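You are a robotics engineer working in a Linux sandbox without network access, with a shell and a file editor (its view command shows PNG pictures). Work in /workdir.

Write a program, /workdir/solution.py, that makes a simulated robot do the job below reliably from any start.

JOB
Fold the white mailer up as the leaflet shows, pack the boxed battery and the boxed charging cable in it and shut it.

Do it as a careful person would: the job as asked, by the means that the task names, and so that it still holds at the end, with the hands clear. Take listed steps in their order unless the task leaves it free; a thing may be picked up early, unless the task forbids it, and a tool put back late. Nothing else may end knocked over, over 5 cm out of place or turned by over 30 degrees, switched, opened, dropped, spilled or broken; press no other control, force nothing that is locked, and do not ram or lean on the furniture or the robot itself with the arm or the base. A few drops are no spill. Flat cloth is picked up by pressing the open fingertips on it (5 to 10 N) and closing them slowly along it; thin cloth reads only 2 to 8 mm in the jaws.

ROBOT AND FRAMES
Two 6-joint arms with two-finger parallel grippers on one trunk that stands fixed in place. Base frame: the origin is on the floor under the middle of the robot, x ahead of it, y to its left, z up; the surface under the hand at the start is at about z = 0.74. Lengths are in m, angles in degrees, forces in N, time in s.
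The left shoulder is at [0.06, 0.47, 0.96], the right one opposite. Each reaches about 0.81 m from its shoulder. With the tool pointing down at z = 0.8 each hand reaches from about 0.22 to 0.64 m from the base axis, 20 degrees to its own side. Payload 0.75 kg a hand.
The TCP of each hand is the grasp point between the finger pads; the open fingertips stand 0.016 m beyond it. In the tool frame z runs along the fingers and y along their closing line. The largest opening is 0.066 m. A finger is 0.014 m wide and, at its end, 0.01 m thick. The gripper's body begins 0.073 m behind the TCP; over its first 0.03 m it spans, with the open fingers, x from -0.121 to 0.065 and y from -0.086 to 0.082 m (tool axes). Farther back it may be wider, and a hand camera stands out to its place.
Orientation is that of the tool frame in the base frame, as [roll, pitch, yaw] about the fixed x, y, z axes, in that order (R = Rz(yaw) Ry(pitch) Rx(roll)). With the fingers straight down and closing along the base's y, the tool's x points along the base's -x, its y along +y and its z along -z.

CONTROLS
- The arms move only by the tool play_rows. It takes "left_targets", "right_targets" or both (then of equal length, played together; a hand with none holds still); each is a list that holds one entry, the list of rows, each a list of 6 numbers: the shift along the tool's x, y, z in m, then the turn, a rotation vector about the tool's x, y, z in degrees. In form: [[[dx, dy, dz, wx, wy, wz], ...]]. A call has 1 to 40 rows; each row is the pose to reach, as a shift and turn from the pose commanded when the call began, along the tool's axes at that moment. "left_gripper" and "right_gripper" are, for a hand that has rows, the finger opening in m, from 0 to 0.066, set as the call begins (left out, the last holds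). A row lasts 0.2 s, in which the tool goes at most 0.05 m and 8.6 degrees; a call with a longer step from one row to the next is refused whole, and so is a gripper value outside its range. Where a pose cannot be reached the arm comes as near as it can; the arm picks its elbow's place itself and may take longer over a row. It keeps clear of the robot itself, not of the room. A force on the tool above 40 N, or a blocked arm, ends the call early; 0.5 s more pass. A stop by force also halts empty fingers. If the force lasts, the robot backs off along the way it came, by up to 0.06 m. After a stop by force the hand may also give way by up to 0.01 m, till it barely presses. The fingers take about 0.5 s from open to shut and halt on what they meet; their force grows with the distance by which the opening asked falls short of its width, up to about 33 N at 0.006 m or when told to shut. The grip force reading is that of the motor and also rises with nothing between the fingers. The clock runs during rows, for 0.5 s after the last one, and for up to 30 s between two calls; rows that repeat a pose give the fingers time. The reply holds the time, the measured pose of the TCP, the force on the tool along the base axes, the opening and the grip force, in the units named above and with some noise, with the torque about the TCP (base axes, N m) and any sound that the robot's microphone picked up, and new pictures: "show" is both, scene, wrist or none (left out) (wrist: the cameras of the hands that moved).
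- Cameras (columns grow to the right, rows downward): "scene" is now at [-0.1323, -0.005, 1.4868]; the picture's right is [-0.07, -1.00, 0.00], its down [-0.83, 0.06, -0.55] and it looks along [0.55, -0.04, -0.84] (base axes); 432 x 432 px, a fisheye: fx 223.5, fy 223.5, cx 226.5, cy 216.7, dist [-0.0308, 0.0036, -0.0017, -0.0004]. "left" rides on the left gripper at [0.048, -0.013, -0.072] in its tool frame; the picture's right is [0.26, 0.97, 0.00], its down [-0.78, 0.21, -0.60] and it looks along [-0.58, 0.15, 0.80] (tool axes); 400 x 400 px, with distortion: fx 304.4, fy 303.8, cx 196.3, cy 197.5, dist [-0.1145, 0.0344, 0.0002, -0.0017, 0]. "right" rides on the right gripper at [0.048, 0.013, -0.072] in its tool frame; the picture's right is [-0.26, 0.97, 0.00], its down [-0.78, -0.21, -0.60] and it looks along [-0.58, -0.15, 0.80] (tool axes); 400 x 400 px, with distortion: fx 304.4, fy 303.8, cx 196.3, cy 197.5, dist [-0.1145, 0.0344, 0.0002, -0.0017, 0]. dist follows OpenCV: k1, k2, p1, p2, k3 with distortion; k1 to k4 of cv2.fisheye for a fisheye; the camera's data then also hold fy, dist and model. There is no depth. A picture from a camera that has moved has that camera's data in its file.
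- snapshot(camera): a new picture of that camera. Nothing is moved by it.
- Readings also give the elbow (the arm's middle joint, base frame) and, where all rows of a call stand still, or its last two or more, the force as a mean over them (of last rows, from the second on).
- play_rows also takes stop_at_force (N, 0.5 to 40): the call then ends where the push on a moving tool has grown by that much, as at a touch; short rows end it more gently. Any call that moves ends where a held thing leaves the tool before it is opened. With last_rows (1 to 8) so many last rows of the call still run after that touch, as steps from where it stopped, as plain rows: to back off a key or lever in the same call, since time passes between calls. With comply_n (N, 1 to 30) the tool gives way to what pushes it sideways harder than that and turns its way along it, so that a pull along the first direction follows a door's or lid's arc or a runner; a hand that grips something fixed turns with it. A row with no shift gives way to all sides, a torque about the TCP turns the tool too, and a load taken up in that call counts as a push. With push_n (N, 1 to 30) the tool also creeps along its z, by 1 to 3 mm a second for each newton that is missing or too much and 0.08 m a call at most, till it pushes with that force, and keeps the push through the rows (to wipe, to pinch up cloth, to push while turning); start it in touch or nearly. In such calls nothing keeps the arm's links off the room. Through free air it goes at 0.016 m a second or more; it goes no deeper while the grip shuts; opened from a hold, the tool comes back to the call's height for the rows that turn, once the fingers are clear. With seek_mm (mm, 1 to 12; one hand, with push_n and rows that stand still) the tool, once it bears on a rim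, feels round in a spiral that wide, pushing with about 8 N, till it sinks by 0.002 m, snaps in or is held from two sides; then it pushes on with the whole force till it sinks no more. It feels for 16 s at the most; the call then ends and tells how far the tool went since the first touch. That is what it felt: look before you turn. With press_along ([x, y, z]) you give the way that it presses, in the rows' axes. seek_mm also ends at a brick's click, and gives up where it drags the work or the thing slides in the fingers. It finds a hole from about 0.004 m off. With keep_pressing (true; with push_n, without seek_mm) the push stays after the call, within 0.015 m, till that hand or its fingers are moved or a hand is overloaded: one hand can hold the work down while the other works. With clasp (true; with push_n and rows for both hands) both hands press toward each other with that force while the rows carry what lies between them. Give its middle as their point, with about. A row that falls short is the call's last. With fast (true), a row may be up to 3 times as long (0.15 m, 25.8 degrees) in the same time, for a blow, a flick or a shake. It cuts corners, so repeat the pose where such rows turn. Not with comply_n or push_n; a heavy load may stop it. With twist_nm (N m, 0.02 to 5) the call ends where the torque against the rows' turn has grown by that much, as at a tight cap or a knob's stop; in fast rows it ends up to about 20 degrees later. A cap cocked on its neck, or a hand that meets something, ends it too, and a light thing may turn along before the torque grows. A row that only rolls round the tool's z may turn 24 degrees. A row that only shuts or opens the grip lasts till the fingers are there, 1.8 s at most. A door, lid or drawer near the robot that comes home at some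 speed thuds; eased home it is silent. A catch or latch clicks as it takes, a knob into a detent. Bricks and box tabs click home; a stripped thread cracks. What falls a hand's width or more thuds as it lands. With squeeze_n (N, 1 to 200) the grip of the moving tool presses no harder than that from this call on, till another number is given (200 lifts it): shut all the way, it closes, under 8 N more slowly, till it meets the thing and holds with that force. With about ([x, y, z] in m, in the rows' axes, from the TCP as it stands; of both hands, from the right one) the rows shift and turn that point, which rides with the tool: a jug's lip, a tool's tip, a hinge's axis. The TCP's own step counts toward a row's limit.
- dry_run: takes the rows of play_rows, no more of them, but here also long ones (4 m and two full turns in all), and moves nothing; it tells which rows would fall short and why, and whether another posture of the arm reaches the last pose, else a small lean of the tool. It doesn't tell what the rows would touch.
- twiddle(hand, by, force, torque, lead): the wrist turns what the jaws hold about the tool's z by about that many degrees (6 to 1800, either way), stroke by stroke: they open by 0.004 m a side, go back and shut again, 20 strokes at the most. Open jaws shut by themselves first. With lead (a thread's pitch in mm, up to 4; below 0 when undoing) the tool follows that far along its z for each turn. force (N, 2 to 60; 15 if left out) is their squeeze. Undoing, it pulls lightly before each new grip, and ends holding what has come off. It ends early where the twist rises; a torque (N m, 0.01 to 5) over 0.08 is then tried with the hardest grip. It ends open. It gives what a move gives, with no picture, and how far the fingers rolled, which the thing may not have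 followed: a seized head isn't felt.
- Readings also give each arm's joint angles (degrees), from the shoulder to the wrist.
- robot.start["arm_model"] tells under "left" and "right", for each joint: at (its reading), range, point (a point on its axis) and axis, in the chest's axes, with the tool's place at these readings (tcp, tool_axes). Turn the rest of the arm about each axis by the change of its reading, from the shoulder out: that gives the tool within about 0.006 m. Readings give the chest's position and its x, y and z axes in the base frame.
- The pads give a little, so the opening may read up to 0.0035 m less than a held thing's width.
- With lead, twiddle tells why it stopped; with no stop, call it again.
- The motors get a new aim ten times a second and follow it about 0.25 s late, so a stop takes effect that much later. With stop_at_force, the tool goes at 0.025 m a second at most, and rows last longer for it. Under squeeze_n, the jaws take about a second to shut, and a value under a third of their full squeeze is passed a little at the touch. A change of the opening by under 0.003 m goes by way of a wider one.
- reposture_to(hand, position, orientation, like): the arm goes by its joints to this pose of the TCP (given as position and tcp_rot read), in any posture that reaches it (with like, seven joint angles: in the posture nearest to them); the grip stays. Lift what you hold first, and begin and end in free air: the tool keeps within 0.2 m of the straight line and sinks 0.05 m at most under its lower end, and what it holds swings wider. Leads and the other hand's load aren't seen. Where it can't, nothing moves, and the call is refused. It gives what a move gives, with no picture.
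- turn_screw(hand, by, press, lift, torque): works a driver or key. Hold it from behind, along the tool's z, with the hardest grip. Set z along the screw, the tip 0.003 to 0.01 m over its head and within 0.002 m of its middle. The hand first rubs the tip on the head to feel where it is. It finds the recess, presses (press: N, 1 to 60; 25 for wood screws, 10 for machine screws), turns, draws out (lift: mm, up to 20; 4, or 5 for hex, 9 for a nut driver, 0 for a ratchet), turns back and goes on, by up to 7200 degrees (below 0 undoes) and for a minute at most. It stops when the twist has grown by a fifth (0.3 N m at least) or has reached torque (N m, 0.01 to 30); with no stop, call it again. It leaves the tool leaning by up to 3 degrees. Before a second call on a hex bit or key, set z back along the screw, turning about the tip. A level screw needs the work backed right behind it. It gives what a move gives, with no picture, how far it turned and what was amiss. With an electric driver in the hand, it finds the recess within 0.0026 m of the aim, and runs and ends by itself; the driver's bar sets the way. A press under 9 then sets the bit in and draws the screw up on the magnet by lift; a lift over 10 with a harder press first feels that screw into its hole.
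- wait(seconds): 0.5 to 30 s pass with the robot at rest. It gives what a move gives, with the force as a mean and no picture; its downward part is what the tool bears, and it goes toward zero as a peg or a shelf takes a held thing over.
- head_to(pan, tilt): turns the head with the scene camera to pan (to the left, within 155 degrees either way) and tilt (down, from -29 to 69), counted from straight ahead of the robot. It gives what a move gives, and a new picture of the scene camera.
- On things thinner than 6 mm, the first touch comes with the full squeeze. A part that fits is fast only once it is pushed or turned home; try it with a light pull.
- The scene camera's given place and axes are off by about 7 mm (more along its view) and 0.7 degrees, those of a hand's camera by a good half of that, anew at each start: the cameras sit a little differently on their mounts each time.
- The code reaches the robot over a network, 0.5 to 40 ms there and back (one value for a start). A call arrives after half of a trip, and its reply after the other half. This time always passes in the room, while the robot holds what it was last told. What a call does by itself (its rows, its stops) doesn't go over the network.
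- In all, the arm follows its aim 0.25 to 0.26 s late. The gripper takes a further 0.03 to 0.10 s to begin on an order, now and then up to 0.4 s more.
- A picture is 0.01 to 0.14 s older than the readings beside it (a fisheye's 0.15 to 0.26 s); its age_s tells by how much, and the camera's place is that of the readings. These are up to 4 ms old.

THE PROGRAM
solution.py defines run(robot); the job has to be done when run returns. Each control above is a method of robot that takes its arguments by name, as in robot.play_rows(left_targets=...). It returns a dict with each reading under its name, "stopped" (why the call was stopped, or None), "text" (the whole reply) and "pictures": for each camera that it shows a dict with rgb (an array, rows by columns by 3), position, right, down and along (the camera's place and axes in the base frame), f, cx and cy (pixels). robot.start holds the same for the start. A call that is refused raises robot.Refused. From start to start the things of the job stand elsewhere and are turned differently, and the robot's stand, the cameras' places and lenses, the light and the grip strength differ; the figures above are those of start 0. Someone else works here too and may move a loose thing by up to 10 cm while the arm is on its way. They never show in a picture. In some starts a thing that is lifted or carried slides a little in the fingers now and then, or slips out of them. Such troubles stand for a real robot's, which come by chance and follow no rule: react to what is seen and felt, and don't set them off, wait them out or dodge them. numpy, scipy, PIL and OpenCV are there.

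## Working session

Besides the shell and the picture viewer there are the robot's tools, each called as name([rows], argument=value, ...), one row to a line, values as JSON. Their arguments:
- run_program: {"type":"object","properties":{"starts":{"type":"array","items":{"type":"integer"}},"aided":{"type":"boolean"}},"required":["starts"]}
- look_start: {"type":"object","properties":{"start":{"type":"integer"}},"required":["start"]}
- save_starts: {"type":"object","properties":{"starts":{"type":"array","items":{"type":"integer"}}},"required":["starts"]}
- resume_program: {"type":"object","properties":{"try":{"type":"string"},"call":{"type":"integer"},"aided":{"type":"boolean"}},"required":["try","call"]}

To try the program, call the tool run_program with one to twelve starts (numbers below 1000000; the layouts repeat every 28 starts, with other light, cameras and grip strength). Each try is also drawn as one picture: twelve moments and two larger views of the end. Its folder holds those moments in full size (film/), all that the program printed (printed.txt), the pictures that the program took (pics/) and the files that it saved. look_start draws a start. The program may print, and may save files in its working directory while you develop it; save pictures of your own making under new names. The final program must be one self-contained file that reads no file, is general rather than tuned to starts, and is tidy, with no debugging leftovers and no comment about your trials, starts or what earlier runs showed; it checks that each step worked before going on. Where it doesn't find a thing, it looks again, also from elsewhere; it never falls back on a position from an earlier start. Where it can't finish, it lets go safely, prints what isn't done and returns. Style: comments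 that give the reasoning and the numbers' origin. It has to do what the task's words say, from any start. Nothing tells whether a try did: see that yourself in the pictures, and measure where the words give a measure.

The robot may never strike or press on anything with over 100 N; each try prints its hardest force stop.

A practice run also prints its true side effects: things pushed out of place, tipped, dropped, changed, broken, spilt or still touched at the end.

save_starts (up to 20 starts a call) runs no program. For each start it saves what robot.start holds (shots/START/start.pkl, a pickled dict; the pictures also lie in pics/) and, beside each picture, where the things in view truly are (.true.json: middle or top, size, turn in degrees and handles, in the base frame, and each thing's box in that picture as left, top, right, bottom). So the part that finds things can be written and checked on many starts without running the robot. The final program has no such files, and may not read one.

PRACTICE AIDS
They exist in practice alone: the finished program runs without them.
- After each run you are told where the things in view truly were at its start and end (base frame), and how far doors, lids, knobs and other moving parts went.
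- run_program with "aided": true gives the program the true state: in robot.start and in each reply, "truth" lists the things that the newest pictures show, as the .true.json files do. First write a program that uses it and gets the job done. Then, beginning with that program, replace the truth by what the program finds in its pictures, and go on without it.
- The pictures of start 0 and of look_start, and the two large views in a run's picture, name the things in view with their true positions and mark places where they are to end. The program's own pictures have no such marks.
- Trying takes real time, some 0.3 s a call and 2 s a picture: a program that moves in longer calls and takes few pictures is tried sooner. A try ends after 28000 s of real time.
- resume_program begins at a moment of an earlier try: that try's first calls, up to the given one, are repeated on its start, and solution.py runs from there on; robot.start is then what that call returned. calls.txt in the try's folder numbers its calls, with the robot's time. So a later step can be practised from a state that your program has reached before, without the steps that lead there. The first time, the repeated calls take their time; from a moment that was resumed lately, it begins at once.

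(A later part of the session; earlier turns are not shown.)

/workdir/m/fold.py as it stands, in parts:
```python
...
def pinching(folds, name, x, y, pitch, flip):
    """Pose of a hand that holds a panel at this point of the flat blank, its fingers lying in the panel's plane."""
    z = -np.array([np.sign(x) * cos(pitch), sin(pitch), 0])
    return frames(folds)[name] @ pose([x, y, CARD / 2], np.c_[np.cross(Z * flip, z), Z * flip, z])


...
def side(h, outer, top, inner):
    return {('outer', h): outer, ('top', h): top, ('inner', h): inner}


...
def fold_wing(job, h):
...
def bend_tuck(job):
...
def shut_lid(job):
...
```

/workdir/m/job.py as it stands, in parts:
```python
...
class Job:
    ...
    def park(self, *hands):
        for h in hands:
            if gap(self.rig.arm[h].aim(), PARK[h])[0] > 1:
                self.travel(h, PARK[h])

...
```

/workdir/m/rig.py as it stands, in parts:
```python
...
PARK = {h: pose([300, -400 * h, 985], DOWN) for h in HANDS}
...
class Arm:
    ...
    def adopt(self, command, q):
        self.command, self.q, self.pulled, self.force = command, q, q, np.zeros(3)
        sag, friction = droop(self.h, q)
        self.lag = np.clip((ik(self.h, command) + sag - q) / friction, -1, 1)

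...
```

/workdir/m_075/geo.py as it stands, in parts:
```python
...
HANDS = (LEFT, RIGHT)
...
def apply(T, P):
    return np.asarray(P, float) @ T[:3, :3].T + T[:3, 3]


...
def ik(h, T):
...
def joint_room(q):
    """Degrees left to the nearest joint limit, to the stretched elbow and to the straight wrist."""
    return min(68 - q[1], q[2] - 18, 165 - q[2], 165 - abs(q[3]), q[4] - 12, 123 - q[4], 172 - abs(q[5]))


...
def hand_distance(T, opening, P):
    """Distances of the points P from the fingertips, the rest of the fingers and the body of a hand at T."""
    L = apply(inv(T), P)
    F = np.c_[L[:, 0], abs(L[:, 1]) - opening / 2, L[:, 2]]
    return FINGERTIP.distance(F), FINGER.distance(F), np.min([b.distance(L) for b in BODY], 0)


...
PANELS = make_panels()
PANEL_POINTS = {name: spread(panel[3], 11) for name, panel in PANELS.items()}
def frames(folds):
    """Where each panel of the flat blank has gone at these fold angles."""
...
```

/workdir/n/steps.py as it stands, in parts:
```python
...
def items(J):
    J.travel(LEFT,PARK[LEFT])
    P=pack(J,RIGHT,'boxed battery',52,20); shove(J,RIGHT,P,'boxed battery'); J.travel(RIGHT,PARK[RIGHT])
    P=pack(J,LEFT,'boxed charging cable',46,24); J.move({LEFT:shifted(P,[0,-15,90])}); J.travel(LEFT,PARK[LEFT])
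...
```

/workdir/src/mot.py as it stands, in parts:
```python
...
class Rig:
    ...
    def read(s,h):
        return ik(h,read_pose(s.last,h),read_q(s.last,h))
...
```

```bash
cd /workdir; cat m/fold.py
```

```text
# ---------------------------------------------------------------- laying out
def set_up(job):
    for h in HANDS:
        job.rig.reposture(h, PARK[h])
    job.rig.call('head_to', pan=0, tilt=HEAD_TILT)
    job.sight()
    for _ in range(3):
        before = job.place
        place = calibrate(job.rig, before)
        job.sight()
        if place is not None and max(abs(job.place - before)) < 2.5:
            job.scene_error, job.place = mailer_pose(place) @ inv(mailer_pose(job.place)), place
            job.home = np.array([np.clip(table_edge(job.scene()) + 125, 345, 370), 0, -90.])
            audit(job, f'set up, home {job.home} scene error {place - before}')
            return
    raise Failed('the hand cameras did not make out the flat mailer')


def dragging(job, h, goal):
    """The path of a fingertip that is pressed on the blank on its way to the goal."""
    def path(x, y, side, back):
        R = turn(Z * job.home[2]) @ tilt(h, side, back, 0)
        return [pose(apply(mailer_pose(p), [h * x, y, CARD + tip_reach(R, Z)]), R) for p in np.linspace(job.place, goal, 6)]

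    def merit(poses):
        return min(job.room(h, T, 0) for T in poses[::5] + [shifted(poses[0], Z * 25)])
    paths = [path(*spot, *lean) for lean in ((18, 0), (26, -12), (34, -24)) for spot in ((120, 85), (120, 0), (180, 0), (75, 85))]
    return max(paths, key=lambda poses: min(merit(poses), 40) + min(joint_room(ik(h, T)) for T in poses).clip(max=9) * 10)


def square_up(job):
    for attempt in range(8):
        clear_way(job)
        if all(abs(job.place - job.home) < [6, 8, 2.5]):
            return
        start = job.place
        goal = start + (job.home - start) * (1.25 if attempt else 1)
        paths = {h: dragging(job, h, goal) for h in HANDS}
        for h in HANDS:
            job.travel(h, shifted(paths[h][0], Z * 25), 0)
        job.sight()
        if max(abs(job.place - start)) < 12:
            job.rig.move({h: [shifted(paths[h][0], Z * z) for z in (8, 3, 0)] for h in HANDS}, step=8)
            job.rig.move({h: paths[h][0] for h in HANDS}, push={h: -5 * Z for h in HANDS}, rest=2)
            job.rig.move({h: paths[h][1:] for h in HANDS}, step=5)
            job.rig.move({h: [paths[h][-1], shifted(paths[h][-1], Z * 25)] for h in HANDS}, push={h: 0 * Z for h in HANDS})
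            job.place = goal
        job.park(*HANDS)
        job.sight()
        audit(job, 'dragged')
    raise Failed('the flat mailer would not slide')


# ---------------------------------------------------------------- folding
def keyed(knots, step=9):
    """Rows at even steps of the first column, interpolated between the knots."""
    knots = np.array(knots, float)
    return [knots[0]] + [k for a, b in zip(knots, knots[1:]) for k in np.linspace(a, b, int(abs(b[0] - a[0]) / step) + 2)[1:]]


def leading(R, p, direction, opening=0):
    """Pose that puts the outer edge of the finger that leads in this direction at p."""
    return pose(p - R[:, 1] * (10 + opening / 2) * np.sign(R[:, 1] @ direction), R)


def lifting(job, h, name, across, knots, sink=0):
    """knots: angle, radius, the hand's three tilt angles"""
    _, hinge, away, _ = PANELS[name]
    return [leading(tilt(h, *lean), hinge + across * abs(np.cross(away, Z)) + radius * (away * cos(angle) + Z * sin(angle))
                    + CARD / 2 * (away * sin(angle) - Z * cos(angle)) - Z * sink, -away) for angle, radius, *lean in keyed(knots)]


def catch_edge(job, h, name, across, length, lean):
    """Puts the finger on the table before a flat panel's edge and presses it against that edge."""
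    def at(angle, radius, sink):
        return lifting(job, h, name, across, [(angle, length + radius, *lean)], sink)[0]
    job.approach(h, at(0, 8, 0), 0, Z * 15)
    job.move({h: at(0, 8, 4)}, step=5)
    sink = at(0, 8, 0)[2, 3] - job.where(h)[2, 3] + 1
    if sink < -6:
        raise Failed('something lies under the finger')
    job.move({h: [at(0, 8, sink), at(0, -7, sink)]}, step=3)
    job.move({h: [at(a, -7, sink) for a in (11, 22, 33, 44)]}, step=6, rest=3)
    audit(job, f'pass1 {name} sink {sink:.1f}', h)
    job.move({h: [at(36, 8, sink), at(18, 9, sink), at(0, 7, sink - 1), at(0, -6, sink - 1)]}, step=6)
    return sink - 1


def pinching(folds, name, x, y, pitch, flip):
    """Pose of a hand that holds a panel at this point of the flat blank, its fingers lying in the panel's plane."""
    z = -np.array([np.sign(x) * cos(pitch), sin(pitch), 0])
    return frames(folds)[name] @ pose([x, y, CARD / 2], np.c_[np.cross(Z * flip, z), Z * flip, z])


def pinch(job, h, T, opening, squeeze=200):
    """Shuts the fingers on a panel and tells whether they hold it."""
    job.approach(h, T, opening, -T[:3, 2] * 45)
    job.move({h: T}, step=7)
    job.rig.grip({h: 0}, squeeze_n=squeeze)
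    audit(job, f'pinch w{job.rig.width(h):.1f}', -h)
    if job.rig.width(h) < 0.4:
        unpinch(job, h)
        return False
    return True


def unpinch(job, h):
    job.rig.grip({h: 26}, squeeze_n=200)
    job.let_go(h, -job.aim(h)[:3, 2] * 45)


def swept(name, angles):
    return [{name: a} for a in angles]


def raise_front(job):
    h, angles = LEFT, swept('front', range(1, 100, 5))
    job.look(h, angles)
    job.hold(RIGHT, 57, 44, (25, 15, 211), 56)
    for _ in range(4):
        job.look(h, angles)
        if job.folds['front'] > 72:
            job.folds['front'] = min(job.folds['front'], 86)
            return raise_back_ear(job)
        sink = catch_edge(job, h, 'front', -45, 58, (4, 24, 0))
        job.move({h: lifting(job, h, 'front', -45, [(0, 50, 4, 24, 0), (45, 50, 10, 10, 0), (75, 44, 15, -4, 3)], sink)}, step=5, rest=0)
        over = [(75, 44, 15, -4, 3), (110, 44, 22, -2, 3), (152, 46, 29, 2, 3)]
        job.move({h: lifting(job, h, 'front', -45, over)}, step=6)
        job.rig.wait(6)
        audit(job, 'front peak', h)
        job.move({h: lifting(job, h, 'front', -45, over[:0:-1] + [(62, 48, 15, -4, 3)])}, step=8)
        job.folds.update({'front': 86, ('front ear', LEFT): -9, ('front ear', RIGHT): -9})
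        job.let_go(h, np.array([0, -10, 40]))
    raise Failed('the front wall would not come up')


def raise_back_ear(job):
    h, ear = LEFT, ('back ear', LEFT)
    for _ in range(4):
        job.look(h, swept(ear, range(1, 90, 5)))
        if job.folds[ear] > 48:
            return job.let_go(RIGHT)
        sink = catch_edge(job, h, ear, 76, 48.6, (-5, -8, 95))
        job.move({h: lifting(job, h, ear, 76, [(0, 41, -5, -8, 95), (45, 41, 3, -5, 100), (75, 35, 12, -3, 105),
                                               (112, 36, 24, -1, 110)], sink)}, step=4.5)
        job.rig.wait(5)
        job.move({h: lifting(job, h, ear, 76, [(112, 36, 24, -1, 110), (40, 40, 20, -1, 110)], sink)}, step=8)
        job.folds[ear] = 62
        job.let_go(h, np.array([-20, 0, 40]))
    raise Failed('an ear of the back wall would not come up')


def raise_back(job):
    h, ear = LEFT, ('back ear', LEFT)

    def path(*knots):
        return [pinching({'back': wall, ear: angle}, ear, -88.4 - 28, 53.6 + 46, pitch, -1) for wall, angle, pitch in keyed(knots, 7)]
    over = [(70, 28, 41), (105, -40, 40), (163, -70, 29)]
    for _ in range(4):
        job.look(h, swept('back', range(1, 100, 4)))
        if job.folds['back'] > 78:
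            return
        job.hold(RIGHT, 180, 0, (24, 0, 0), WIDEST, 17)
        wall = job.folds['back']
        start = (wall, job.folds[ear], np.interp(wall, (0, 70), (23, 41)))
        if pinch(job, h, path(start)[0], 26, 15):
            job.move({h: path(start, *(knot for knot in over if knot[0] > wall))}, step=5)
            job.rig.wait(6)
            audit(job, 'back peak', RIGHT)
            job.move({h: path(*over[:0:-1], (93, 10, 41))}, step=5)
            job.folds.update({'back': 87, ear: -12, ('back ear', RIGHT): -9})
            unpinch(job, h)
        job.let_go(RIGHT)
        job.park(RIGHT)
    raise Failed('the back wall would not come up')


def front_grip(h, lean=30):
    return pose([h * 52, -53.6, 38], tilt(h, lean, 0, 0))


def hold_front(job, h, lean=30):
    T = front_grip(h, lean)
    for _ in range(3):
        if pinch(job, h, shifted(T, -Y * 46 * cos(job.folds['front'])), 30):
            job.move({h: T}, step=2)
            job.rig.steady(h)
            job.folds['front'] = 89
            return
        job.look(h)
    raise Failed('the fingers missed the front wall')


def bring_home(job):
    """Puts the mailer back in its working place if it has been moved."""
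    def merit(option):
        return min(job.room(option[0], mailer_pose(place) @ front_grip(*option), 30) for place in (job.place, job.home))
    if all(abs(job.place - job.home) < [15, 18, 7]) or job.folds['lid'] > 30:
        return
    if job.folds['front'] < 60:
        return square_up(job)
    clear_way(job)
    h, lean = max(((h, lean) for h in HANDS for lean in (30, 12)), key=merit)
    hold_front(job, h, lean)
    job.rig.move({h: [mailer_pose(place) @ job.aim(h) for place in np.linspace(job.place, job.home, 6)]}, step=5)
    job.place = job.home
    unpinch(job, h)
    job.park(h)


def overfold(job, h, name, path, peak, way_in, way_out):
    """Pushes a panel past its place, holds it there till the crease has set and lets it come back."""
    start = min(job.folds[name] - 18, -22)
    job.approach(h, path(start), 0, way_in)
    job.move({h: [path(a) for a, in keyed([[start], [peak]], 10)]}, step=7)
    job.rig.wait(5)
    audit(job, f'peak {name}', h, -h)
    job.move({h: [path(a) for a, in keyed([[peak], [66]], 10)]}, step=10, rest=0)
    job.move({h: shifted(job.aim(h), way_out)})
    job.folds[name] = 88


def fold_ears(job, h):
    for wall, sign, along, up, first, last, peak in (('back', 1, 35, 33, (52, -14, 155), (52, -19, 153), 160),
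                                                     ('front', -1, 36, 27, (39, -1, 65), (44, -1, 66), 154)):
        ear = (wall + ' ear', h)

        def path(a):
            R = tilt(h, *np.add(first, np.subtract(last, first) * max(a, 0) / 147))
            return pushing({wall: np.interp(a, (0, 90), (job.folds[wall], 92)), ear: a}, ear, h * (88.4 + along), sign * (53.6 + up), R)
        overfold(job, h, ear, path, peak, np.array([h * 15, 0, 20]), np.array([h * 25, 0, 25]))


def side(h, outer, top, inner):
    return {('outer', h): outer, ('top', h): top, ('inner', h): inner}


def polar(h, angle, radius, y):
    return np.array([h * (90.7 + radius * cos(angle)), y, CARD / 2 + radius * sin(angle)])


def raise_side(job, h):
    def sweep(*knots):
        return [leading(tilt(h, *lean), polar(h, a, r, -8), -h * X) for a, r, *lean in keyed(knots)[1:]]
    end = ('inner', h)
    sink = catch_edge(job, h, end, -8, 56.4, (-8, -8, 90))
    job.move({h: lifting(job, h, end, -8, [(0, 50, -8, -8, 90), (25, 50, 4, -4, 90), (45, 47, 19, 0, 90), (62, 39, 32, 0, 90)], sink)},
             step=5)
    job.move({h: sweep((23, 88, 32, 0, 90), (60, 88, 36, 0, 88), (108, 88, 44, -4, 82))}, step=8)
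    job.rig.wait(4)
    audit(job, 'side peak', h)
    job.move({h: sweep((108, 88, 44, -4, 82), (54, 92, 34, 0, 88), (42, 122, 30, 0, 90))}, step=12)
    job.folds.update(side(h, 49, 6, 14))


def nudge_back(job, h):
    def path(*angles):
        return [pushing({'back': a}, ('wing', h), h * 114, 185, tilt(h, 35, 8, 175)) for a, in keyed(np.c_[list(angles)], 4)]
    job.approach(h, path(72)[0], 0, np.array([h * 15, 5, 10]))
    job.move({h: path(72, 97)}, step=6, rest=3)
    job.move({h: path(97, 76)}, step=8)
    job.folds['back'] = 88


def astride(h, x, z, lean=0, opening=0):
    return pose([h * (x - opening / 2 * cos(lean)), -4, z + opening / 2 * sin(lean)], tilt(h, lean, -3, -90))


def roll_in(job, h):
    def lead(x, z, lean, opening=0):
        return leading(tilt(h, lean, -3, -90), np.array([h * x, -4, z]), -h * X, opening)

    def arc(opening, *knots):
        return [leading(tilt(h, lean, -3, -90), polar(h, a, r, -4), -h * X, opening) for a, r, lean in keyed(knots)]

    def push(inward, down):
        return {h: mailer_pose(job.place)[:3, :3] @ [-h * inward, 0, -down]}
    wide = 42
    job.approach(h, lead(170, 40, 14), 0, np.array([h * 8, 0, 30]))
    job.move({h: lead(170, 40, 14)}, rest=0)
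    job.move({h: arc(0, (30, 74, 14), (60, 70, 15), (94, 68, 8))}, step=6)
    job.move({h: lead(82, 66, 0)}, step=2, push=push(5, 4), rest=4)
    job.move({h: lead(79, 61, -8)}, step=2, push=push(4, 8), rest=4)
    job.move({h: lead(79, 60, -8)}, step=2, push=push(2, 10), rest=22)
    audit(job, 'stroke', h)
    job.move({h: lead(79, 61, -5)}, push=push(0, 0))
    job.move({h: [lead(95, 75, 0), lead(120, 105, 10)]}, step=6)
    job.move({h: lead(122, 88, 19, wide)}, grip={h: wide}, step=8, rest=2)
    job.move({h: arc(wide, (66, 76, 19), (80, 69, 19), (115, 66, 19))}, step=5)
    job.move({h: [astride(h, 91, 40, 15, wide), astride(h, 91, 19, 3, wide)]}, step=3, push=push(2, 0))
    audit(job, 'astride', h)


def seat(job, h):
    """Pinches the rolled-over wall and strokes it down till its two tabs have clicked into the floor."""
    rig = job.rig
    for top, squeeze in ((18, 3), (26, 5), (26, 8), (26, 3)):
        job.move({h: astride(h, 88, top)}, step=4, push={h: 0 * Z})
        rig.grip({h: 0}, squeeze_n=200)
        audit(job, f'shut w{rig.width(h):.1f}', h)
        rig.grip({h: 0}, rest=6, squeeze_n=squeeze)
        job.move({h: astride(h, 88, 14)}, push={h: -4 * Z}, step=1, rest=3)
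        rig.grip({h: 24}, squeeze_n=200)
        if rig.clicks >= 2:
            break
    job.move({h: [astride(h, 88, 20), astride(h, 88, 110)]}, push={h: 0 * Z})
    job.folds.update(side(h, 90, 90, 90))


def fold_side(job, h):
    states = [side(h, 90, 90, 90)] + [side(h, outer, top, inner) for outer in (0, 15, 30, 40, 50, 60)
                                      for top, inner in ((0, 0), (5, 15), (5, 35), (55, 15), (55, 35), (55, 60))]
    hold_front(job, -h)
    for attempt in range(5):
        job.look(h, states)
        outer = job.folds['outer', h]
        if outer > 80 and job.rig.clicks >= 2:
            job.rig.clicks = 0
            job.folds.update({(name, h): 90 for name in ('outer', 'top', 'inner', 'front ear', 'back ear')})
            unpinch(job, -h)
            job.park(-h)
            job.look(h)
            return
        if outer < 30:
            fold_ears(job, h)
            raise_side(job, h)
        elif outer < 80:
            if job.folds['outer', -h] < 80:
                nudge_back(job, h)
            roll_in(job, h)
            seat(job, h)
        else:
            job.approach(h, astride(h, 88, 50), 24, Z * 40)
            seat(job, h)
    raise Failed(f'the {NAME[h]} side wall would not lock')


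# ---------------------------------------------------------------- shutting
def tuck_grip(job, h, lid, tuck):
    return pinching({'back': job.folds['back'], 'lid': lid, 'tuck': tuck}, 'tuck', h * 35, 215.5 + 24, 76, h)


def hold_tuck(job, h):
    for tuck in (job.folds['tuck'], 28, 55):
        if pinch(job, h, tuck_grip(job, h, job.folds['lid'], tuck), 50):
            job.folds['tuck'] = tuck
            return
        job.look(h)
    raise Failed('the fingers missed the tuck flap')


def fold_wing(job, h):
    wing = ('wing', h)

    def path(a):
        R = tilt(h, *np.add((48, 20, 178), np.array((12, -35, -7)) * max(a, 0) / 160))
        return pushing({'back': job.folds['back'], wing: a}, wing, h * (82.3 + 36), 111.6 + 60, R)
    for _ in range(4):
        job.park(h)
        job.look(-h, swept(wing, range(1, 100, 10)))
        if job.folds[wing] > 70:
            return
        hold_tuck(job, -h)
        job.rig.steady(-h)
        overfold(job, h, wing, path, 162, np.array([h * 30, 5, 15]), np.array([h * 25, 0, 10]))
        job.folds[wing] = 94
        unpinch(job, -h)
    raise Failed(f'the {NAME[h]} wing would not stay folded')


def back_up(job):
    """Sets the left fingertips against the back wall, so that the light mailer can neither slide nor tip backward."""
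    T = pushing({'back': job.folds['back'] + 1}, 'back', -47, 53.6 + 45, tilt(LEFT, 56, 24, 180))
    if gap(job.aim(LEFT), T)[0] > 15:
        job.approach(LEFT, T, 0, np.array([-18, 16, 12]))
    job.move({LEFT: T}, step=4, push={LEFT: 0 * Z})
    job.rig.steady(LEFT)


def bend_tuck(job):
    h = RIGHT

    def path(first, last):
        return [tuck_grip(job, h, 0, tuck) for tuck, in keyed([[first], [last]], 6)]
    for _ in range(3):
        back_up(job)
        job.look(h)
        hold_tuck(job, h)
        job.rig.press(h, -2 * Z)
        job.move({h: path(job.folds['tuck'], 100)}, step=7)
        job.rig.wait(5)
        audit(job, f'tuck peak w{job.rig.width(h):.1f}', h, -h)
        held = job.rig.width(h) > 0.4
        job.move({h: path(100, 60)}, step=7, push={h: 0 * Z})
        job.folds['tuck'] = 55
        unpinch(job, h)
        if held:
            return
    raise Failed('the tuck flap slid out of the fingers')


def shut_lid(job):
    h, wide = RIGHT, 43

    def hand(lean):
        R = turn(X * -lean) @ tilt(h, 16, 0, 180)
        return R, R[:, 1] * np.sign(-R[1, 1]), 7 * R[:, 0] * np.sign(R[2, 0])

    def on_tuck(lid, tuck, lean):
        (R, forward, up), edge = hand(lean), 10 * (lid + tuck + lean < 90)
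        p = on_panel({'back': 86, 'lid': lid + 4, 'tuck': tuck}, 'tuck', -25, 215.5 + 30 + edge)[0]
        return pose(p - forward * (wide / 2 + edge) + up, R)

    def on_lid(lid, lean):
        R, forward, up = hand(lean)
        return pose(on_panel({'back': 86, 'lid': lid + 4}, 'lid', -25, 215.5 - 40)[0] + forward * wide / 2 + up, R)
    knots = np.array([(0, -3, 32, -10), (20, -3, 52, -8), (55, 5, 85, 0), (83, 30, 95, 0), (107, 47, 110, 0), (131, 66, 112, -18)])
    states = [{'lid': lid, 'tuck': tuck} for lid in range(1, 96, 6) for tuck in (55, 70, 85)]
    for _ in range(4):
        job.look(h, states)
        if job.folds['lid'] + job.folds['back'] > 173:
            return job.let_go(LEFT, np.array([-18, 16, 12]))
        back_up(job)
        job.look(h)
        start = job.folds['lid'] - 3 if job.folds['lid'] > 12 else -3
        path = [on_tuck(max(lid, start), tuck, lean) for _, lid, tuck, lean in keyed(knots, 6)]
        job.approach(h, path[0], wide, Z * 8)
        job.move({h: path}, step=5.5)
        audit(job, 'lid 66', h)
        job.move({h: [on_lid(*knot) for knot in keyed([(66, -18), (76, -2), (90, -2)], 3)]}, step=4)
        job.rig.press(h, -5 * Z)
        job.rig.wait(8)
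        audit(job, 'pressed', h)
        job.let_go(h, Z * 60)
        job.folds.update({'lid': 94, 'tuck': 86})
    raise Failed('the lid did not stay shut')
```

```bash
cd /workdir; cat m/pack.py m/main.py m/dev.py; cat tmp/s4.py tmp/fake.py
```

```text
# ---------------------------------------------------------------- packing
TABLE_GRID = np.arange(190, 700, 3.), np.arange(-620, 620, 3.)


GRASP = pose([0, 0, 4.5], tilt(RIGHT, 0, -12, -90))


def grasp_room(job, h, T):
    return min(job.room(h, T, WIDEST), job.room(h, shifted(T, Z * 40), WIDEST, job.cloud()))


def grasp_at(job, h, place):
    """The best pose in which the hand can take a box that lies at this place."""
    def merit(option):
        T, skew = option
        spare = min(job.rig.arm[h].spare(shifted(T, Z * z)) for z in (0, 90))
        return min(grasp_room(job, h, T), 20) + 30 * min(spare - 2, 0) - 0.2 * abs(skew) - gap(T, job.rig.arm[h].aim())[1] / 60
    return max(((mailer_pose(place + [0, 0, way + skew]) @ GRASP, skew) for way in (0, 180) for skew in (0, -10, 10)), key=merit)[0]


def sight_item(job, item, ruled_out=()):
    for view in job.scenes():
        score, place = item.find(view, *TABLE_GRID, ruled_out)
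        say('sight', item.name, round(score, 2), place)
        if score > 0.12:
            item.place, item.hand = place, RIGHT if place[1] < job.place[1] else LEFT
            return
    raise Failed(f'the {item.name} is not to be seen')


def corners_in_mailer(job, item):
    return apply(inv(mailer_pose(job.place)) @ mailer_pose(item.place), item.corners)


def lies_inside(job, item):
    return job.folds['outer', RIGHT] > 80 and item.place is not None and (abs(corners_in_mailer(job, item)[:, :2] - [0, 4]) < [80, 51]).all()


def hover(job, item):
    """Measures a sighted box from above with the hand's camera. Returns the pose in which to take it, or None."""
    h, grasp = item.hand, None
    for roll, height in ((0, 90), (0, 62), (25, 95), (-25, 95), (0, 62)):
        T = grasp_at(job, h, item.place) @ pose(R=turn(X * roll))
        T = shifted(T, Z * height if roll == 0 else -T[:3, 2] * height)
        if job.rig.arm[h].spare(T) < 0 or job.room(h, T, WIDEST, job.cloud()) < 3:
            continue
        job.travel(h, T, WIDEST)
        seen = item.measure(job.rig.view(h), item.place)
        if seen:
            item.place, rise = seen
            before, grasp = grasp, shifted(grasp_at(job, h, item.place), Z * rise)
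            if lies_inside(job, item) or before is not None and max(gap(before, grasp)) < 5:
                break
    return grasp


def push_out(job, item):
    """Pushes a box away from the robot's platform, beside which the hand has no room to take it."""
    h, near = item.hand, apply(mailer_pose(item.place), item.corners)[:, 0].min()
    T = pose([near - 22, item.place[1], TABLE + 8], turn(Z * -90) @ tilt(h, 0, 27, 90))
    job.travel(h, shifted(T, Z * 40), 36)
    job.rig.move({h: [T, shifted(T, X * 70), shifted(T, [62, 0, 40])]}, step=8)


def draw_off(job, item):
    """Draws a box toward the open table beside the mailer with the fingertips pressed on its top."""
    h, middle = item.hand, apply(mailer_pose(item.place), [0, 0, item.size[2]])
    options = [pose(middle + Z * tip_reach(R, Z), R) for R in (turn(Z * -90) @ tilt(h, 20, back, 0) for back in (0, -25, 15))]
    T = max(options, key=lambda T: min(job.room(h, T, 0, job.cloud()), 10 * job.rig.arm[h].spare(T)))
    job.travel(h, shifted(T, Z * 50), 0)
    job.rig.move({h: [shifted(T, Z * 8), T]}, step=8)
    job.rig.press(h, -4 * Z)
    job.rig.move({h: shifted(T, unit(np.r_[[job.home[0] + 50, -280 * h] - item.place[:2], 0]) * 70)}, step=5)
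    job.let_go(h)


def holds(job, item):
    return job.rig.arm[item.hand].opening == 0 and abs(job.rig.width(item.hand) - item.size[0]) < 4


def release(job, item, opening=WIDEST):
    job.rig.grip({item.hand: opening}, squeeze_n=200)
    job.let_go(item.hand, Z * 45)


def take(job, item, T, opening):
    rig, h = job.rig, item.hand
    job.travel(h, shifted(T, Z * 60), opening)
    rig.move({h: T}, step=8)
    rig.grip({h: 0}, squeeze_n=25)
    say('width', item.name, rig.width(h))
    if holds(job, item):
        skew = wrap(np.degrees(np.arctan2(T[1, 1], T[0, 1])) - 180 - item.place[2], 180)
        item.place, item.taken, item.grasp = None, T, pose(R=turn(Z * skew)) @ GRASP
        rig.move({h: shifted(T, Z * (28 if opening == WIDEST else 80))}, step=8)
    if not holds(job, item):
        release(job, item, opening)
    return holds(job, item)


def pick(job, item):
    ruled_out = []
    for _ in range(7):
        job.park(*HANDS)
        sight_item(job, item, ruled_out)
        T = hover(job, item)
        if T is None:
            ruled_out, item.place = ruled_out + [item.place] if len(ruled_out) < 2 else [], None
            continue
        if lies_inside(job, item):
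            return
        h, walls = item.hand, job.cloud()[job.cloud()[:, 2] > TABLE + 5]
        openings = [w for w in (WIDEST, item.size[0] + 7) if np.min(hand_distance(T, w, walls), initial=9) > 0]
        if item.place[0] < 300 and job.room(h, T, WIDEST) < 20:
            push_out(job, item)
        elif not openings or job.room(h, T, WIDEST) < 0:
            draw_off(job, item)
        elif take(job, item, T, openings[0]):
            return
    raise Failed(f'the {item.name} could not be picked up')


def work_area(job):
    """Points that the blank passes on its way to its working place, and those of the fingers that lift the side flaps."""
    blank = np.concatenate(list(PANEL_POINTS.values()))
    fingers = [(h * x, y, 0) for h in HANDS for x in (225, 245) for y in (-25, -8, 10)]
    return np.concatenate([apply(mailer_pose(p), blank) for p in np.linspace(job.place, job.home, 5)]
                          + [apply(mailer_pose(job.home), fingers)])


def free_spot(job, item):
    xs, ys = np.arange(0, 850, 4), np.arange(-550, 550, 4)
    wood = np.uint8(card_map(job.scene(), xs, ys) < -0.3)
    own = apply(mailer_pose(item.place), item.corners[:4] * 1.35)
    cv2.fillPoly(wood, [np.int32((own[:, :2] - [xs[0], ys[0]])[:, ::-1] / 4)], 1)
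    wood = cv2.morphologyEx(wood, cv2.MORPH_CLOSE, np.ones((3, 3)))
    for x, y, _ in work_area(job):
        cv2.circle(wood, (int((y - ys[0]) / 4), int((x - xs[0]) / 4)), 3, 0, -1)
    room = 4 * cv2.distanceTransform(wood, cv2.DIST_L2, 5)
    merit = np.minimum(room, 75) - 0.1 * np.hypot(xs[:, None] - item.place[0], ys - item.place[1])
    merit[~np.outer((xs > 290) & (xs < 520), -item.hand * ys > 200)] = -np.inf
    i, j = np.unravel_index(merit.argmax(), merit.shape)
    say('spot', item.name, xs[i], ys[j], room[i, j])
    return np.array([xs[i], ys[j], -90.])


def clear_way(job):
    for item in job.items:
        if item.packed:
            continue
        for _ in range(4):
            job.park(*HANDS)
            sight_item(job, item)
            local = abs(apply(inv(mailer_pose(item.place)), work_area(job))[:, :2]) - item.size[:2] / 2
            if np.hypot(*np.maximum(local, 0).T).min() > 14:
                break
            spot = free_spot(job, item)
            pick(job, item)
            h = item.hand
            T = grasp_at(job, h, spot)
            job.travel(h, shifted(T, Z * 28))
            job.rig.move({h: T}, step=8)
            release(job, item)
            item.place = spot
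        else:
            raise Failed(f'the {item.name} stays in the way')


def put_in(job, item):
    rig, h = job.rig, item.hand
    others = [corners_in_mailer(job, other)[:, 0] for other in job.items if other.packed]
    x, item.level = h * 20, 0
    if others:
        end = np.sign(others[0].mean())
        x = -27 * end
        if (end * others[0]).min() < 2 or abs(others[0].mean()) < 38:
            x, item.level = np.clip(others[0].mean(), -24, 24), job.items[0].size[2]
    floor = CARD + item.level
    T, beside = shifted(item.grasp, [x, 2.5, floor]), shifted(item.grasp, [h * 190, -18, 0])
    job.travel(h, job.world(shifted(beside, Z * 30)))
    if not holds(job, item):
        return release(job, item)
    job.move({h: [shifted(beside, Z * 82), shifted(T, [0, -6, 82 - floor])]}, step=20)
    slip = item.slip(rig.view(h), rig.tip(h) @ inv(item.grasp)) if holds(job, item) else None
    if slip is None or abs(slip[1]) > 15 or abs(slip[3]) > 20:
        job.move({h: [shifted(beside, Z * z) for z in ((82, 22, 4) if holds(job, item) else (82,))]}, step=15)
        return release(job, item)
    T = pose([x, 2.5 - slip[1], floor + max(0, -slip[2])], turn(Z * -slip[5])) @ item.grasp
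    job.move({h: [shifted(T, Z * 60), shifted(T, Z * 8), T]}, step=7)
    rig.grip({h: item.size[0] + 7}, squeeze_n=200)
    job.move({h: shifted(T, [0, -3, 26])}, step=7)
    if not others:
        rig.grip({h: 0})
        job.move({h: [shifted(T, [-h * 46, -3, 26]), shifted(T, [-h * 46, 0, 2]), shifted(T, [-h * 8, 0, 2]),
                      shifted(T, [-h * 13, 0, 4])]}, step=6)
    job.move({h: shifted(T, [0, -10, 95])})


def seen_inside(job, item):
    for h in (item.hand, -item.hand):
        job.park(-h)
        seen = item.measure(job.look(h), job.place)
        item.place = seen and seen[0]
        if seen or item.taken is None:
            break
    return lies_inside(job, item)


def pack(job, item):
    for _ in range(6):
        if not seen_inside(job, item):
            pick(job, item)
        if lies_inside(job, item):
            item.packed = True
            audit(job, 'packed', item.hand)
            return
        put_in(job, item)
    raise Failed(f'the {item.name} did not get into the mailer')


# ---------------------------------------------------------------- the whole job
def withdraw(job):
    """Lets go of whatever the hands hold and takes them out of the way."""
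    rig = job.rig
    for h in HANDS:
        try:
            rig.resync(h)
            for item in job.items:
                if item.hand == h and item.place is None and item.taken is not None and holds(job, item):
                    job.travel(h, shifted(item.taken, Z * 28))
                    rig.move({h: item.taken}, step=8)
                    release(job, item)
            if rig.arm[h].opening == 0 and rig.width(h) > 0.4:
                rig.grip({h: min(rig.width(h) + 20, WIDEST)}, squeeze_n=200)
            T = rig.arm[h].aim()
            if gap(T, PARK[h])[0] > 50:
                rig.move({h: shifted(T, -T[:3, 2] * 45)}, step=8)
        except Failed as trouble:
            print(f'Letting go with the {NAME[h]} hand: {trouble}')
    for h in HANDS:
        try:
            job.park(h)
        except Failed as trouble:
            print(f'Parking the {NAME[h]} hand: {trouble}')


STEPS = [('find the mailer', set_up), ('lay it straight', square_up), ('raise the front wall', raise_front),
         ('raise the back wall', raise_back),
         ('lock the left side', lambda job: fold_side(job, LEFT)), ('lock the right side', lambda job: fold_side(job, RIGHT)),
         ('pack the battery', lambda job: pack(job, job.items[0])), ('pack the cable', lambda job: pack(job, job.items[1])),
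         ('fold the right wing', lambda job: fold_wing(job, RIGHT)), ('fold the left wing', lambda job: fold_wing(job, LEFT)),
         ('bend the tuck flap', bend_tuck), ('shut the lid', shut_lid), ('take the hands away', lambda job: job.park(*HANDS))]


def carry_out(job, title, step):
    for attempt in range(3):
        try:
            if job.home is not None:
                if attempt and job.folds['outer', RIGHT] < 80:
                    clear_way(job)
                bring_home(job)
            step(job)
            return True
        except Failed as trouble:
            print(f'Trying to {title}: {trouble}.')
            note_trouble(job, trouble)
            withdraw(job)
    return False


def run(robot):
    job = Job(robot)
    for done, (title, step) in enumerate(STEPS):
        if not carry_out(job, title, step):
            print('Not done: ' + ', '.join(title for title, _ in STEPS[done:]) + '.')
            return
    print('The mailer is folded, packed and shut.')


import pickle,traceback,time
LOG=[]; TRUTH={}; SEEN={}; LOOKS=[]; DEV=dict(adopt=False,first=0,last=99,resume=None,audit=True)
def say(*a):
    np.set_printoptions(precision=1,suppress=True,linewidth=250)
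    open('out.txt','a').write(' '.join(str(x) for x in a).replace('np.float64','').replace('np.float32','').replace('array','')+'\n')
def note_call(rig,name,r):
    rig.n=getattr(rig,'n',0)+1
    if 'truth' in r and r.get('pictures'): TRUTH['last']=parse_truth(r['truth'])
    LOG.append(dict(n=rig.n,name=name,r={k:v for k,v in r.items() if k!='pictures'},arm={h:dict(a.__dict__) for h,a in rig.arm.items()}))
    extra=[l[:110] for l in r['text'].split('\n') if l.strip() and not l.startswith(('left_','right_','time','chest','head ','taken','stops so far')) and 'joints allow' not in l]
    if extra: say('call',rig.n,extra)
def flat(o):
    if type(o).__name__ in CLS: return ('@obj',type(o).__name__,flat(o.__dict__))
    if isinstance(o,dict): return {k:flat(v) for k,v in o.items()}
    if isinstance(o,list): return [flat(v) for v in o]
    return o
CLS=('Job','Rig','Arm','View','Item')
def unflat(o):
    if isinstance(o,tuple) and len(o)==3 and isinstance(o[0],str) and o[0]=='@obj':
        x=object.__new__(globals()[o[1]]); x.__dict__.update(unflat(o[2])); return x
    if isinstance(o,dict): return {k:unflat(v) for k,v in o.items()}
    if isinstance(o,list): return [unflat(v) for v in o]
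    return o
def ckpt(job,name):
    rb=job.rig.robot; job.rig.robot=None; job.rig.last={k:v for k,v in job.rig.last.items() if k!='pictures'}
    pickle.dump(flat(job),open(f'ck_{name}.pkl','wb')); job.rig.robot=rb
    open(f'ck_{name}.txt','w').write(repr(sig(job.rig.last)))
def sig(r): return [float(r['time_s'])/100]+[float(x) for x in list(r['left_position'])+list(r['right_position'])]
def restore(robot,path):
    job=unflat(pickle.load(open('/workdir/runs/'+path,'rb'))); job.rig.robot=robot
    job.folds={**dict.fromkeys(PANELS,0),**job.folds}
    for i in job.items: i.__dict__.setdefault('packed',DEV['first']>7); i.__dict__.setdefault('taken',None); i.__dict__.setdefault('level',0); i.__dict__.setdefault('hand',i.__dict__.get('side'))
    return job
TN={'front wall':'front','back wall':'back','lid':'lid','tuck flap':'tuck','white mailer':'floor','boxed battery':'battery','boxed charging cable':'cable'}
for _s in HANDS:
    for _a,_b in (('front ear','front ear'),('back ear','back ear'),('lid wing','wing'),('outer wall','outer'),('wall top','top'),('inner wall','inner')): TN[NAME[_s]+' '+_a]=(_b,_s)
def short(n): return n if isinstance(n,str) else NAME[n[1]][0].upper()+''.join(w[0] for w in n[0].split())
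def fmt(folds): return ' '.join(f'{short(n)}={a:.0f}' for n,a in folds.items() if abs(a)>0.9 or n in SEEN)
def parse_truth(things): return {TN.get(x['name'].replace('white mailer ',''),x['name']):x for x in things}
def true_state(job,t):
    folds={n:t[n]['now'] for n in PANELS if n in t and 'now' in t[n]}
    TRUTH.setdefault('folds',{}).update(folds); allf={**job.folds,**TRUTH['folds']}; F=frames(allf)
    known=[n for n in folds if n in ('front','back','lid','tuck') and (PANELS[n][0]=='floor' or PANELS[n][0] in folds) or n[0]=='outer']
    A=np.array([apply(F[n],PANELS[n][1]) for n in known]+([[0,0,0]] if 'floor' in t else []))
    Bw=np.array([t[n]['pivot'] for n in known]+([t['floor']['centre']] if 'floor' in t else []))*1000
    if len(A)<2: return None,folds,allf
    f=lambda x:np.r_[(apply(mailer_pose(x),A)-Bw)[:,:2].ravel(),(x[2]-t['floor']['yaw'])*2 if 'floor' in t else 0]
    p=least_squares(f,job.place).x
    if not job.bias.any() and not any(job.folds.values()): job.bias=job.place-p; say('bias',job.bias); job.bias[2]=0
    return p+job.bias,folds,allf
def gather(job,cams,t=None):
    t=dict(t or {})
    for c in cams:
        r=job.rig.robot.snapshot(camera=c); job.rig.n+=1; t.update(parse_truth(r.get('truth',[])))
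    return t
def aided(job): return 'truth' in job.rig.robot.start
def audit(job,tag,*hands):
    if not aided(job): return say('A',job.rig.n,tag)
    t=gather(job,[NAME[h] for h in hands]+['scene']); p,folds,allf=true_state(job,t)
    new={n:a for n,a in folds.items() if abs(a-SEEN.get(n,999 if abs(a)>1 else 0))>1.5}; SEEN.update(new)
    e=[(job.where(h)[:3,3]-job.aim(h)[:3,3]).round() for h in hands[:1]]
    its=[(i.name,apply(inv(mailer_pose(job.place)),np.array(t[i.name]['centre'])*1000+[*job.bias[:2],0]),round(wrap(t[i.name]['yaw']-job.place[2],180))) for i in job.items if i.name in t and tag=='packed']
    say('T',job.rig.n,tag,'off',None if p is None else p-job.place,*e,*(['tilt',t['floor']['tilt']] if t.get('floor',{}).get('tilt') else []),fmt(new),*its)
def keep(view): return dict(rgb=view.rgb.astype(np.uint8),K=view.K,dist=view.dist,fisheye=view.fisheye,camera=view.camera)
def audit_look(job,h,view,guesses,found):
    rec=dict(kind='look',n=job.rig.n,h=h,view=keep(view),place=job.place,folds=dict(job.folds),guesses=guesses,arm={k:(job.rig.tip(k),job.rig.width(k)) for k in HANDS}); LOOKS.append(rec)
    q=found and f'share {found[2].share:.2f} n {len(found[2].index)} doubt {max(found[2].doubt[:3]):.1f}'
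    if not aided(job): say('L',job.rig.n,q,found and found[0]-job.place,found and fmt(found[1])); return found
    p,folds,allf=true_state(job,gather(job,['scene'],TRUTH['last'])); rec.update(tplace=p,tfolds=allf)
    if p is None: p=job.place
    say('L',job.rig.n,q,'moved',p-job.place,'err',found and found[0]-p,found and ' '.join(f'{short(n)}={folds.get(n,np.nan):.0f}/{a:.0f}' for n,a in found[1].items() if abs(a-folds.get(n,a))>3 or n in (guesses or [{}])[0]))
    if DEV['adopt']: return p,{n:(90 if a==90 and abs(allf.get(n,0)-90)<5 else allf.get(n,a)) for n,a in {**job.folds,**(guesses or [{}])[0]}.items()},Fit(0,np.zeros(3),1,0,0,0)
    return found
def true_item(item):
    t=TRUTH.get('last',{}).get(item.name)
    return t and np.r_[np.array(t['centre'][:2])*1000,t['yaw']]+DEV['job'].bias
def audit_item(item,view,score,place,fit):
    t=true_item(item); LOOKS.append(dict(kind='item',n=DEV['job'].rig.n,name=item.name,view=keep(view),place=place,tplace=t))
    e=place+(fit.x[:3] if fit else 0)-(0 if t is None else t); e[2]=wrap(e[2],180)
    say('I',DEV['job'].rig.n,item.name,f'score {score:.2f}',fit and f'share {fit.share:.2f} n {len(fit.index)} z {fit.x[3]:.1f}','at' if t is None else 'err',e)
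def audit_held(item,view,T,fit):
    job=DEV['job']; t=TRUTH.get('last',{}).get(item.name); h=item.hand
    LOOKS.append(dict(kind='held',n=job.rig.n,name=item.name,view=keep(view),T=T,truth=t,bias=getattr(job,'bias',0)))
    say('H',job.rig.n,item.name,'w',round(job.rig.width(h),1),fit and (round(fit.share,2),fit.x),t and (apply(inv(T),np.array(t['centre'])*1000+[*job.bias[:2],0])-Z*item.size[2]/2,t.get('tilt')))
def check_hands(rig,paths,grip):
    worst=999
    for i in range(0,max(map(len,paths.values()))):
        T={h:fk(h,(paths[h][min(i,len(paths[h])-1)][0] if h in paths else rig.arm[h].q)+rig.arm[h].zero) for h in HANDS}
        if gap(T[LEFT],T[RIGHT])[0]>400: continue
        w={h:(grip or {}).get(h,rig.arm[h].opening) for h in HANDS}
        worst=min(worst,*(np.min(hand_distance(T[h],w[h],np.concatenate(hand_points(T[-h],w[-h])))) for h in HANDS))
    if worst<18: say('HANDS',rig.n+1,round(worst))
def note_trouble(job,e): say('TROUBLE',job.rig.n,repr(e)[:160],[f'{f.name}:{f.lineno}' for f in traceback.extract_tb(e.__traceback__)][1:]); audit(job,'trouble')
def run(robot):
    t0=time.time()
    try:
        if robot.start['time_s']>1:
            import glob
            f=min(sorted(glob.glob('/workdir/runs/*/ck_*.txt'))[::-1],key=lambda f:np.abs(np.array(eval(open(f).read()))-sig(robot.start)).sum())[14:-3]
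            say('resumed',f); DEV['first']=int(f.split('_')[-1][:-1]); DEV['first']-=(f<'075' and DEV['first']>3); job=restore(robot,f+'pkl'); job.rig.last=robot.start
        else: job=Job(robot); job.bias=np.zeros(3)
        DEV['job']=job
        for k,(title,step) in enumerate(STEPS):
            if DEV['first']<=k<=DEV['last']:
                if k: ckpt(job,k)
                say('==',k,title,'call',getattr(job.rig,'n',0),'t',job.rig.last['time_s'],'real',round(time.time()-t0))
                if not carry_out(job,title,step): raise Failed('gave up')
        audit(job,'packed'); ckpt(job,DEV['last']+1); say('== END call',job.rig.n,'t',job.rig.last['time_s'],'real',round(time.time()-t0))
    except Exception as e: say('FAIL',repr(e)[:200],[f'{f.name}:{f.lineno}' for f in traceback.extract_tb(e.__traceback__)][1:])
    finally: pickle.dump(LOG,open('log.pkl','wb')); pickle.dump(LOOKS,open('looks.pkl','wb'))
exec(open('/workdir/tmp/fake.py').read().split("for place,home,its")[0])
print(GRASP.round(2))
for a in (0,10,-10,180,190):
    T=mailer_pose((400,-300,33+a))@GRASP; print(a,wrap(np.degrees(np.arctan2(T[1, 1], T[0, 1])) - 180 - 33, 180).round(1),end='; ')
for place in ((335,10,-85),(355,0,-90),(380,-12,-96),(380,15,-84)):
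    job=Job(R); job.home=np.array((355,0,-90.)); job.place=np.array(place,float); job.folds.update({'front':89,'back':86,**side(1,90,90,90),**side(-1,90,90,90),**{(n+' ear',h):90 for n in('front','back') for h in HANDS},('wing',1):93,('wing',-1):93})
    for h in HANDS: job.rig.arm[h].q=ik(h,PARK[h]); job.rig.arm[h].adopt(PARK[h],ik(h,PARK[h]))
    rooms={h:99 for h in HANDS}; ch=check_hands
    def check_hands(rig,paths,grip):
        ch(rig,paths,grip)
        for h,p in paths.items(): rooms[h]=min(rooms[h],*(joint_room(q) for q,_ in p))
    try: bend_tuck(job); shut_lid(job); job.park(*HANDS); print(place,'ok',rooms)
    except Exception as e: print(place,'FAIL',repr(e)[:200],[f'{f.name}:{f.lineno}' for f in traceback.extract_tb(e.__traceback__)][1:])
    check_hands=ch
# offline: run the steps against a robot that does exactly what is asked (finds planning errors). args: start x y yaw home_x
import sys,time,pickle,glob
exec(open('/workdir/solution.py').read())
np.set_printoptions(precision=1,suppress=True,linewidth=200)
say=lambda *a:print(*a)
audit=audit_held=lambda *a,**k:None
def fcall(self,name,**args):
    self.n=getattr(self,'n',0)+1
    return {**self.last,'stopped':None}
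Rig.clicks=property(lambda s:2,lambda s,v:0); Rig.call=fcall; Rig.read_joints=lambda self,h:self.arm[h].q; Rig.view=lambda s,h:None; Rig.width=lambda s,h:1
holds=lambda j,i:j.rig.arm[i.hand].opening==0; clear_way=lambda j:0; Job.sight=lambda s:0; Job.scenes=lambda s:[0]
def fmeasure(s,v,near):
    if near is job.place: return None if s.taken is None else (np.r_[apply(mailer_pose(near),[47 if s.hand==1 else -25,2,0])[:2],near[2]],0)
    return np.array(near,float),0
Item.measure=fmeasure; Item.slip=lambda *a:np.zeros(6)
def fit_mailer(view,place,folds,guesses,reaches): return place,dict(folds),Fit(0,np.zeros(3),1,0,0,0)
audit_look=lambda j,h,v,g,f:f
class R: start=pickle.load(open('/workdir/shots/5/start.pkl','rb'))
for place,home,its in eval(sys.argv[1]) if len(sys.argv)>1 else [((304,-8,-81),(345,0,-90),((323,-343,127),(296,302,161)))]:
    Item.find=lambda s,*a:(1,np.array(its[s.name=='cable'],float))
    job=Job(R); job.place=np.array(place,float); job.home=np.array(home,float); t=time.time()
    for h in HANDS: job.rig.arm[h].q=ik(h,PARK[h]); job.rig.arm[h].adopt(PARK[h],ik(h,PARK[h]))
    try:
        for title,step in STEPS[1:int(sys.argv[2]) if len(sys.argv)>2 else 99]: step(job)
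        print(place,home,'ok',job.rig.n,round(time.time()-t,1),'s')
    except Exception as e: print(place,home,'FAIL',title,repr(e)[:200],[f'{f.name}:{f.lineno}' for f in traceback.extract_tb(e.__traceback__)][1:])
```

```bash
cd /workdir; export OMP_NUM_THREADS=1; cat > tmp/s5.py <<'E'
exec(open('/workdir/tmp/fake.py').read().split("for place,home,its")[0])
for pitch in (76,70,65):
  def tuck_grip(job, h, lid, tuck):
    return pinching({'back': job.folds['back'], 'lid': lid, 'tuck': tuck}, 'tuck', h * 35, 215.5 + 24, pitch, h)
  for place in ((332,10,-85),(355,0,-90),(385,-16,-96),(385,16,-84)):
    job=Job(R); job.home=np.array((355,0,-90.)); job.place=np.array(place,float); job.folds.update({'front':89,'back':86,**side(1,90,90,90),**side(-1,90,90,90),**{(n+' ear',h):90 for n in('front','back') for h in HANDS}})
    for h in HANDS: job.rig.arm[h].q=ik(h,PARK[h]); job.rig.arm[h].adopt(PARK[h],ik(h,PARK[h]))
    rooms={h:99 for h in HANDS}; ch=check_hands
    def check_hands(rig,paths,grip):
        ch(rig,paths,grip)
        for h,p in paths.items(): rooms[h]=round(min(rooms[h],*(joint_room(q) for q,_ in p)),1)
    try: fold_wing(job,1); fold_wing(job,-1); bend_tuck(job); shut_lid(job); job.park(*HANDS); print(pitch,place,'ok',rooms)
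    except Exception as e: print(pitch,place,'FAIL',repr(e)[:200],[f'{f.name}:{f.lineno}' for f in traceback.extract_tb(e.__traceback__)][1:])
    check_hands=ch
  # clearance of the pinching hand to lid and wings while bending
  out=[]
  for tuck in (0,30,60,100):
    f={**job.folds,'lid':0,'tuck':tuck}; F=frames(f); P=np.concatenate([apply(F[n],PANEL_POINTS[n]) for n in PANELS if n!='tuck'])
    out.append(np.min(hand_distance(tuck_grip(job,1,0,tuck),30,P),1).round())
  print(out)
E
python3 tmp/s5.py
```

```text
HANDS 65 17
76 (332, 10, -85) ok {-1: np.float64(12.6), 1: np.float64(21.8)}
HANDS 65 17
76 (355, 0, -90) ok {-1: np.float64(14.1), 1: np.float64(20.9)}
unreachable [ 43.5  57.9  11.3  14.  104.8 -47.7] [459.   22.4 969.9]
76 (385, -16, -96) FAIL Failed('the left hand cannot reach a pose') ['fold_wing:1305', 'hold_tuck:1287', 'pinch:1039', 'approach:879', 'travel:842', 'joints:293']
unreachable [ 43.5  57.9  11.3  14.  104.8 -47.7] [459.  -22.4 969.9]
76 (385, 16, -84) FAIL Failed('the right hand cannot reach a pose') ['fold_wing:1305', 'hold_tuck:1287', 'pinch:1039', 'approach:879', 'travel:842', 'joints:293']
[array([19., 36., 89.]), array([19., 36., 83.]), array([19., 27., 59.]), array([13., 13.,  6.])]
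HANDS 65 17
70 (332, 10, -85) ok {-1: np.float64(12.6), 1: np.float64(14.0)}
HANDS 65 17
70 (355, 0, -90) ok {-1: np.float64(14.1), 1: np.float64(16.4)}
HANDS 65 17
70 (385, -16, -96) ok {-1: np.float64(1.8), 1: np.float64(19.0)}
unreachable [ 51.6  60.2  11.3   4.2  90.2 -45.1] [456.4  55.4 953.3]
70 (385, 16, -84) FAIL Failed('the right hand cannot reach a pose') ['shut_lid:1369', 'approach:879', 'travel:842', 'joints:293']
[array([19., 34., 83.]), array([19., 34., 78.]), array([19., 24., 54.]), array([13.,  8.,  6.])]
HANDS 65 17
65 (332, 10, -85) ok {-1: np.float64(12.6), 1: np.float64(6.5)}
HANDS 65 17
65 (355, 0, -90) ok {-1: np.float64(14.1), 1: np.float64(9.0)}
HANDS 65 17
65 (385, -16, -96) ok {-1: np.float64(1.8), 1: np.float64(11.6)}
unreachable [ 51.6  60.2  11.3   4.2  90.2 -45.1] [456.4  55.4 953.3]
65 (385, 16, -84) FAIL Failed('the right hand cannot reach a pose') ['shut_lid:1369', 'approach:879', 'travel:842', 'joints:293']
[array([17., 31., 79.]), array([17., 31., 74.]), array([17., 21., 51.]), array([14.,  4.,  6.])]
```

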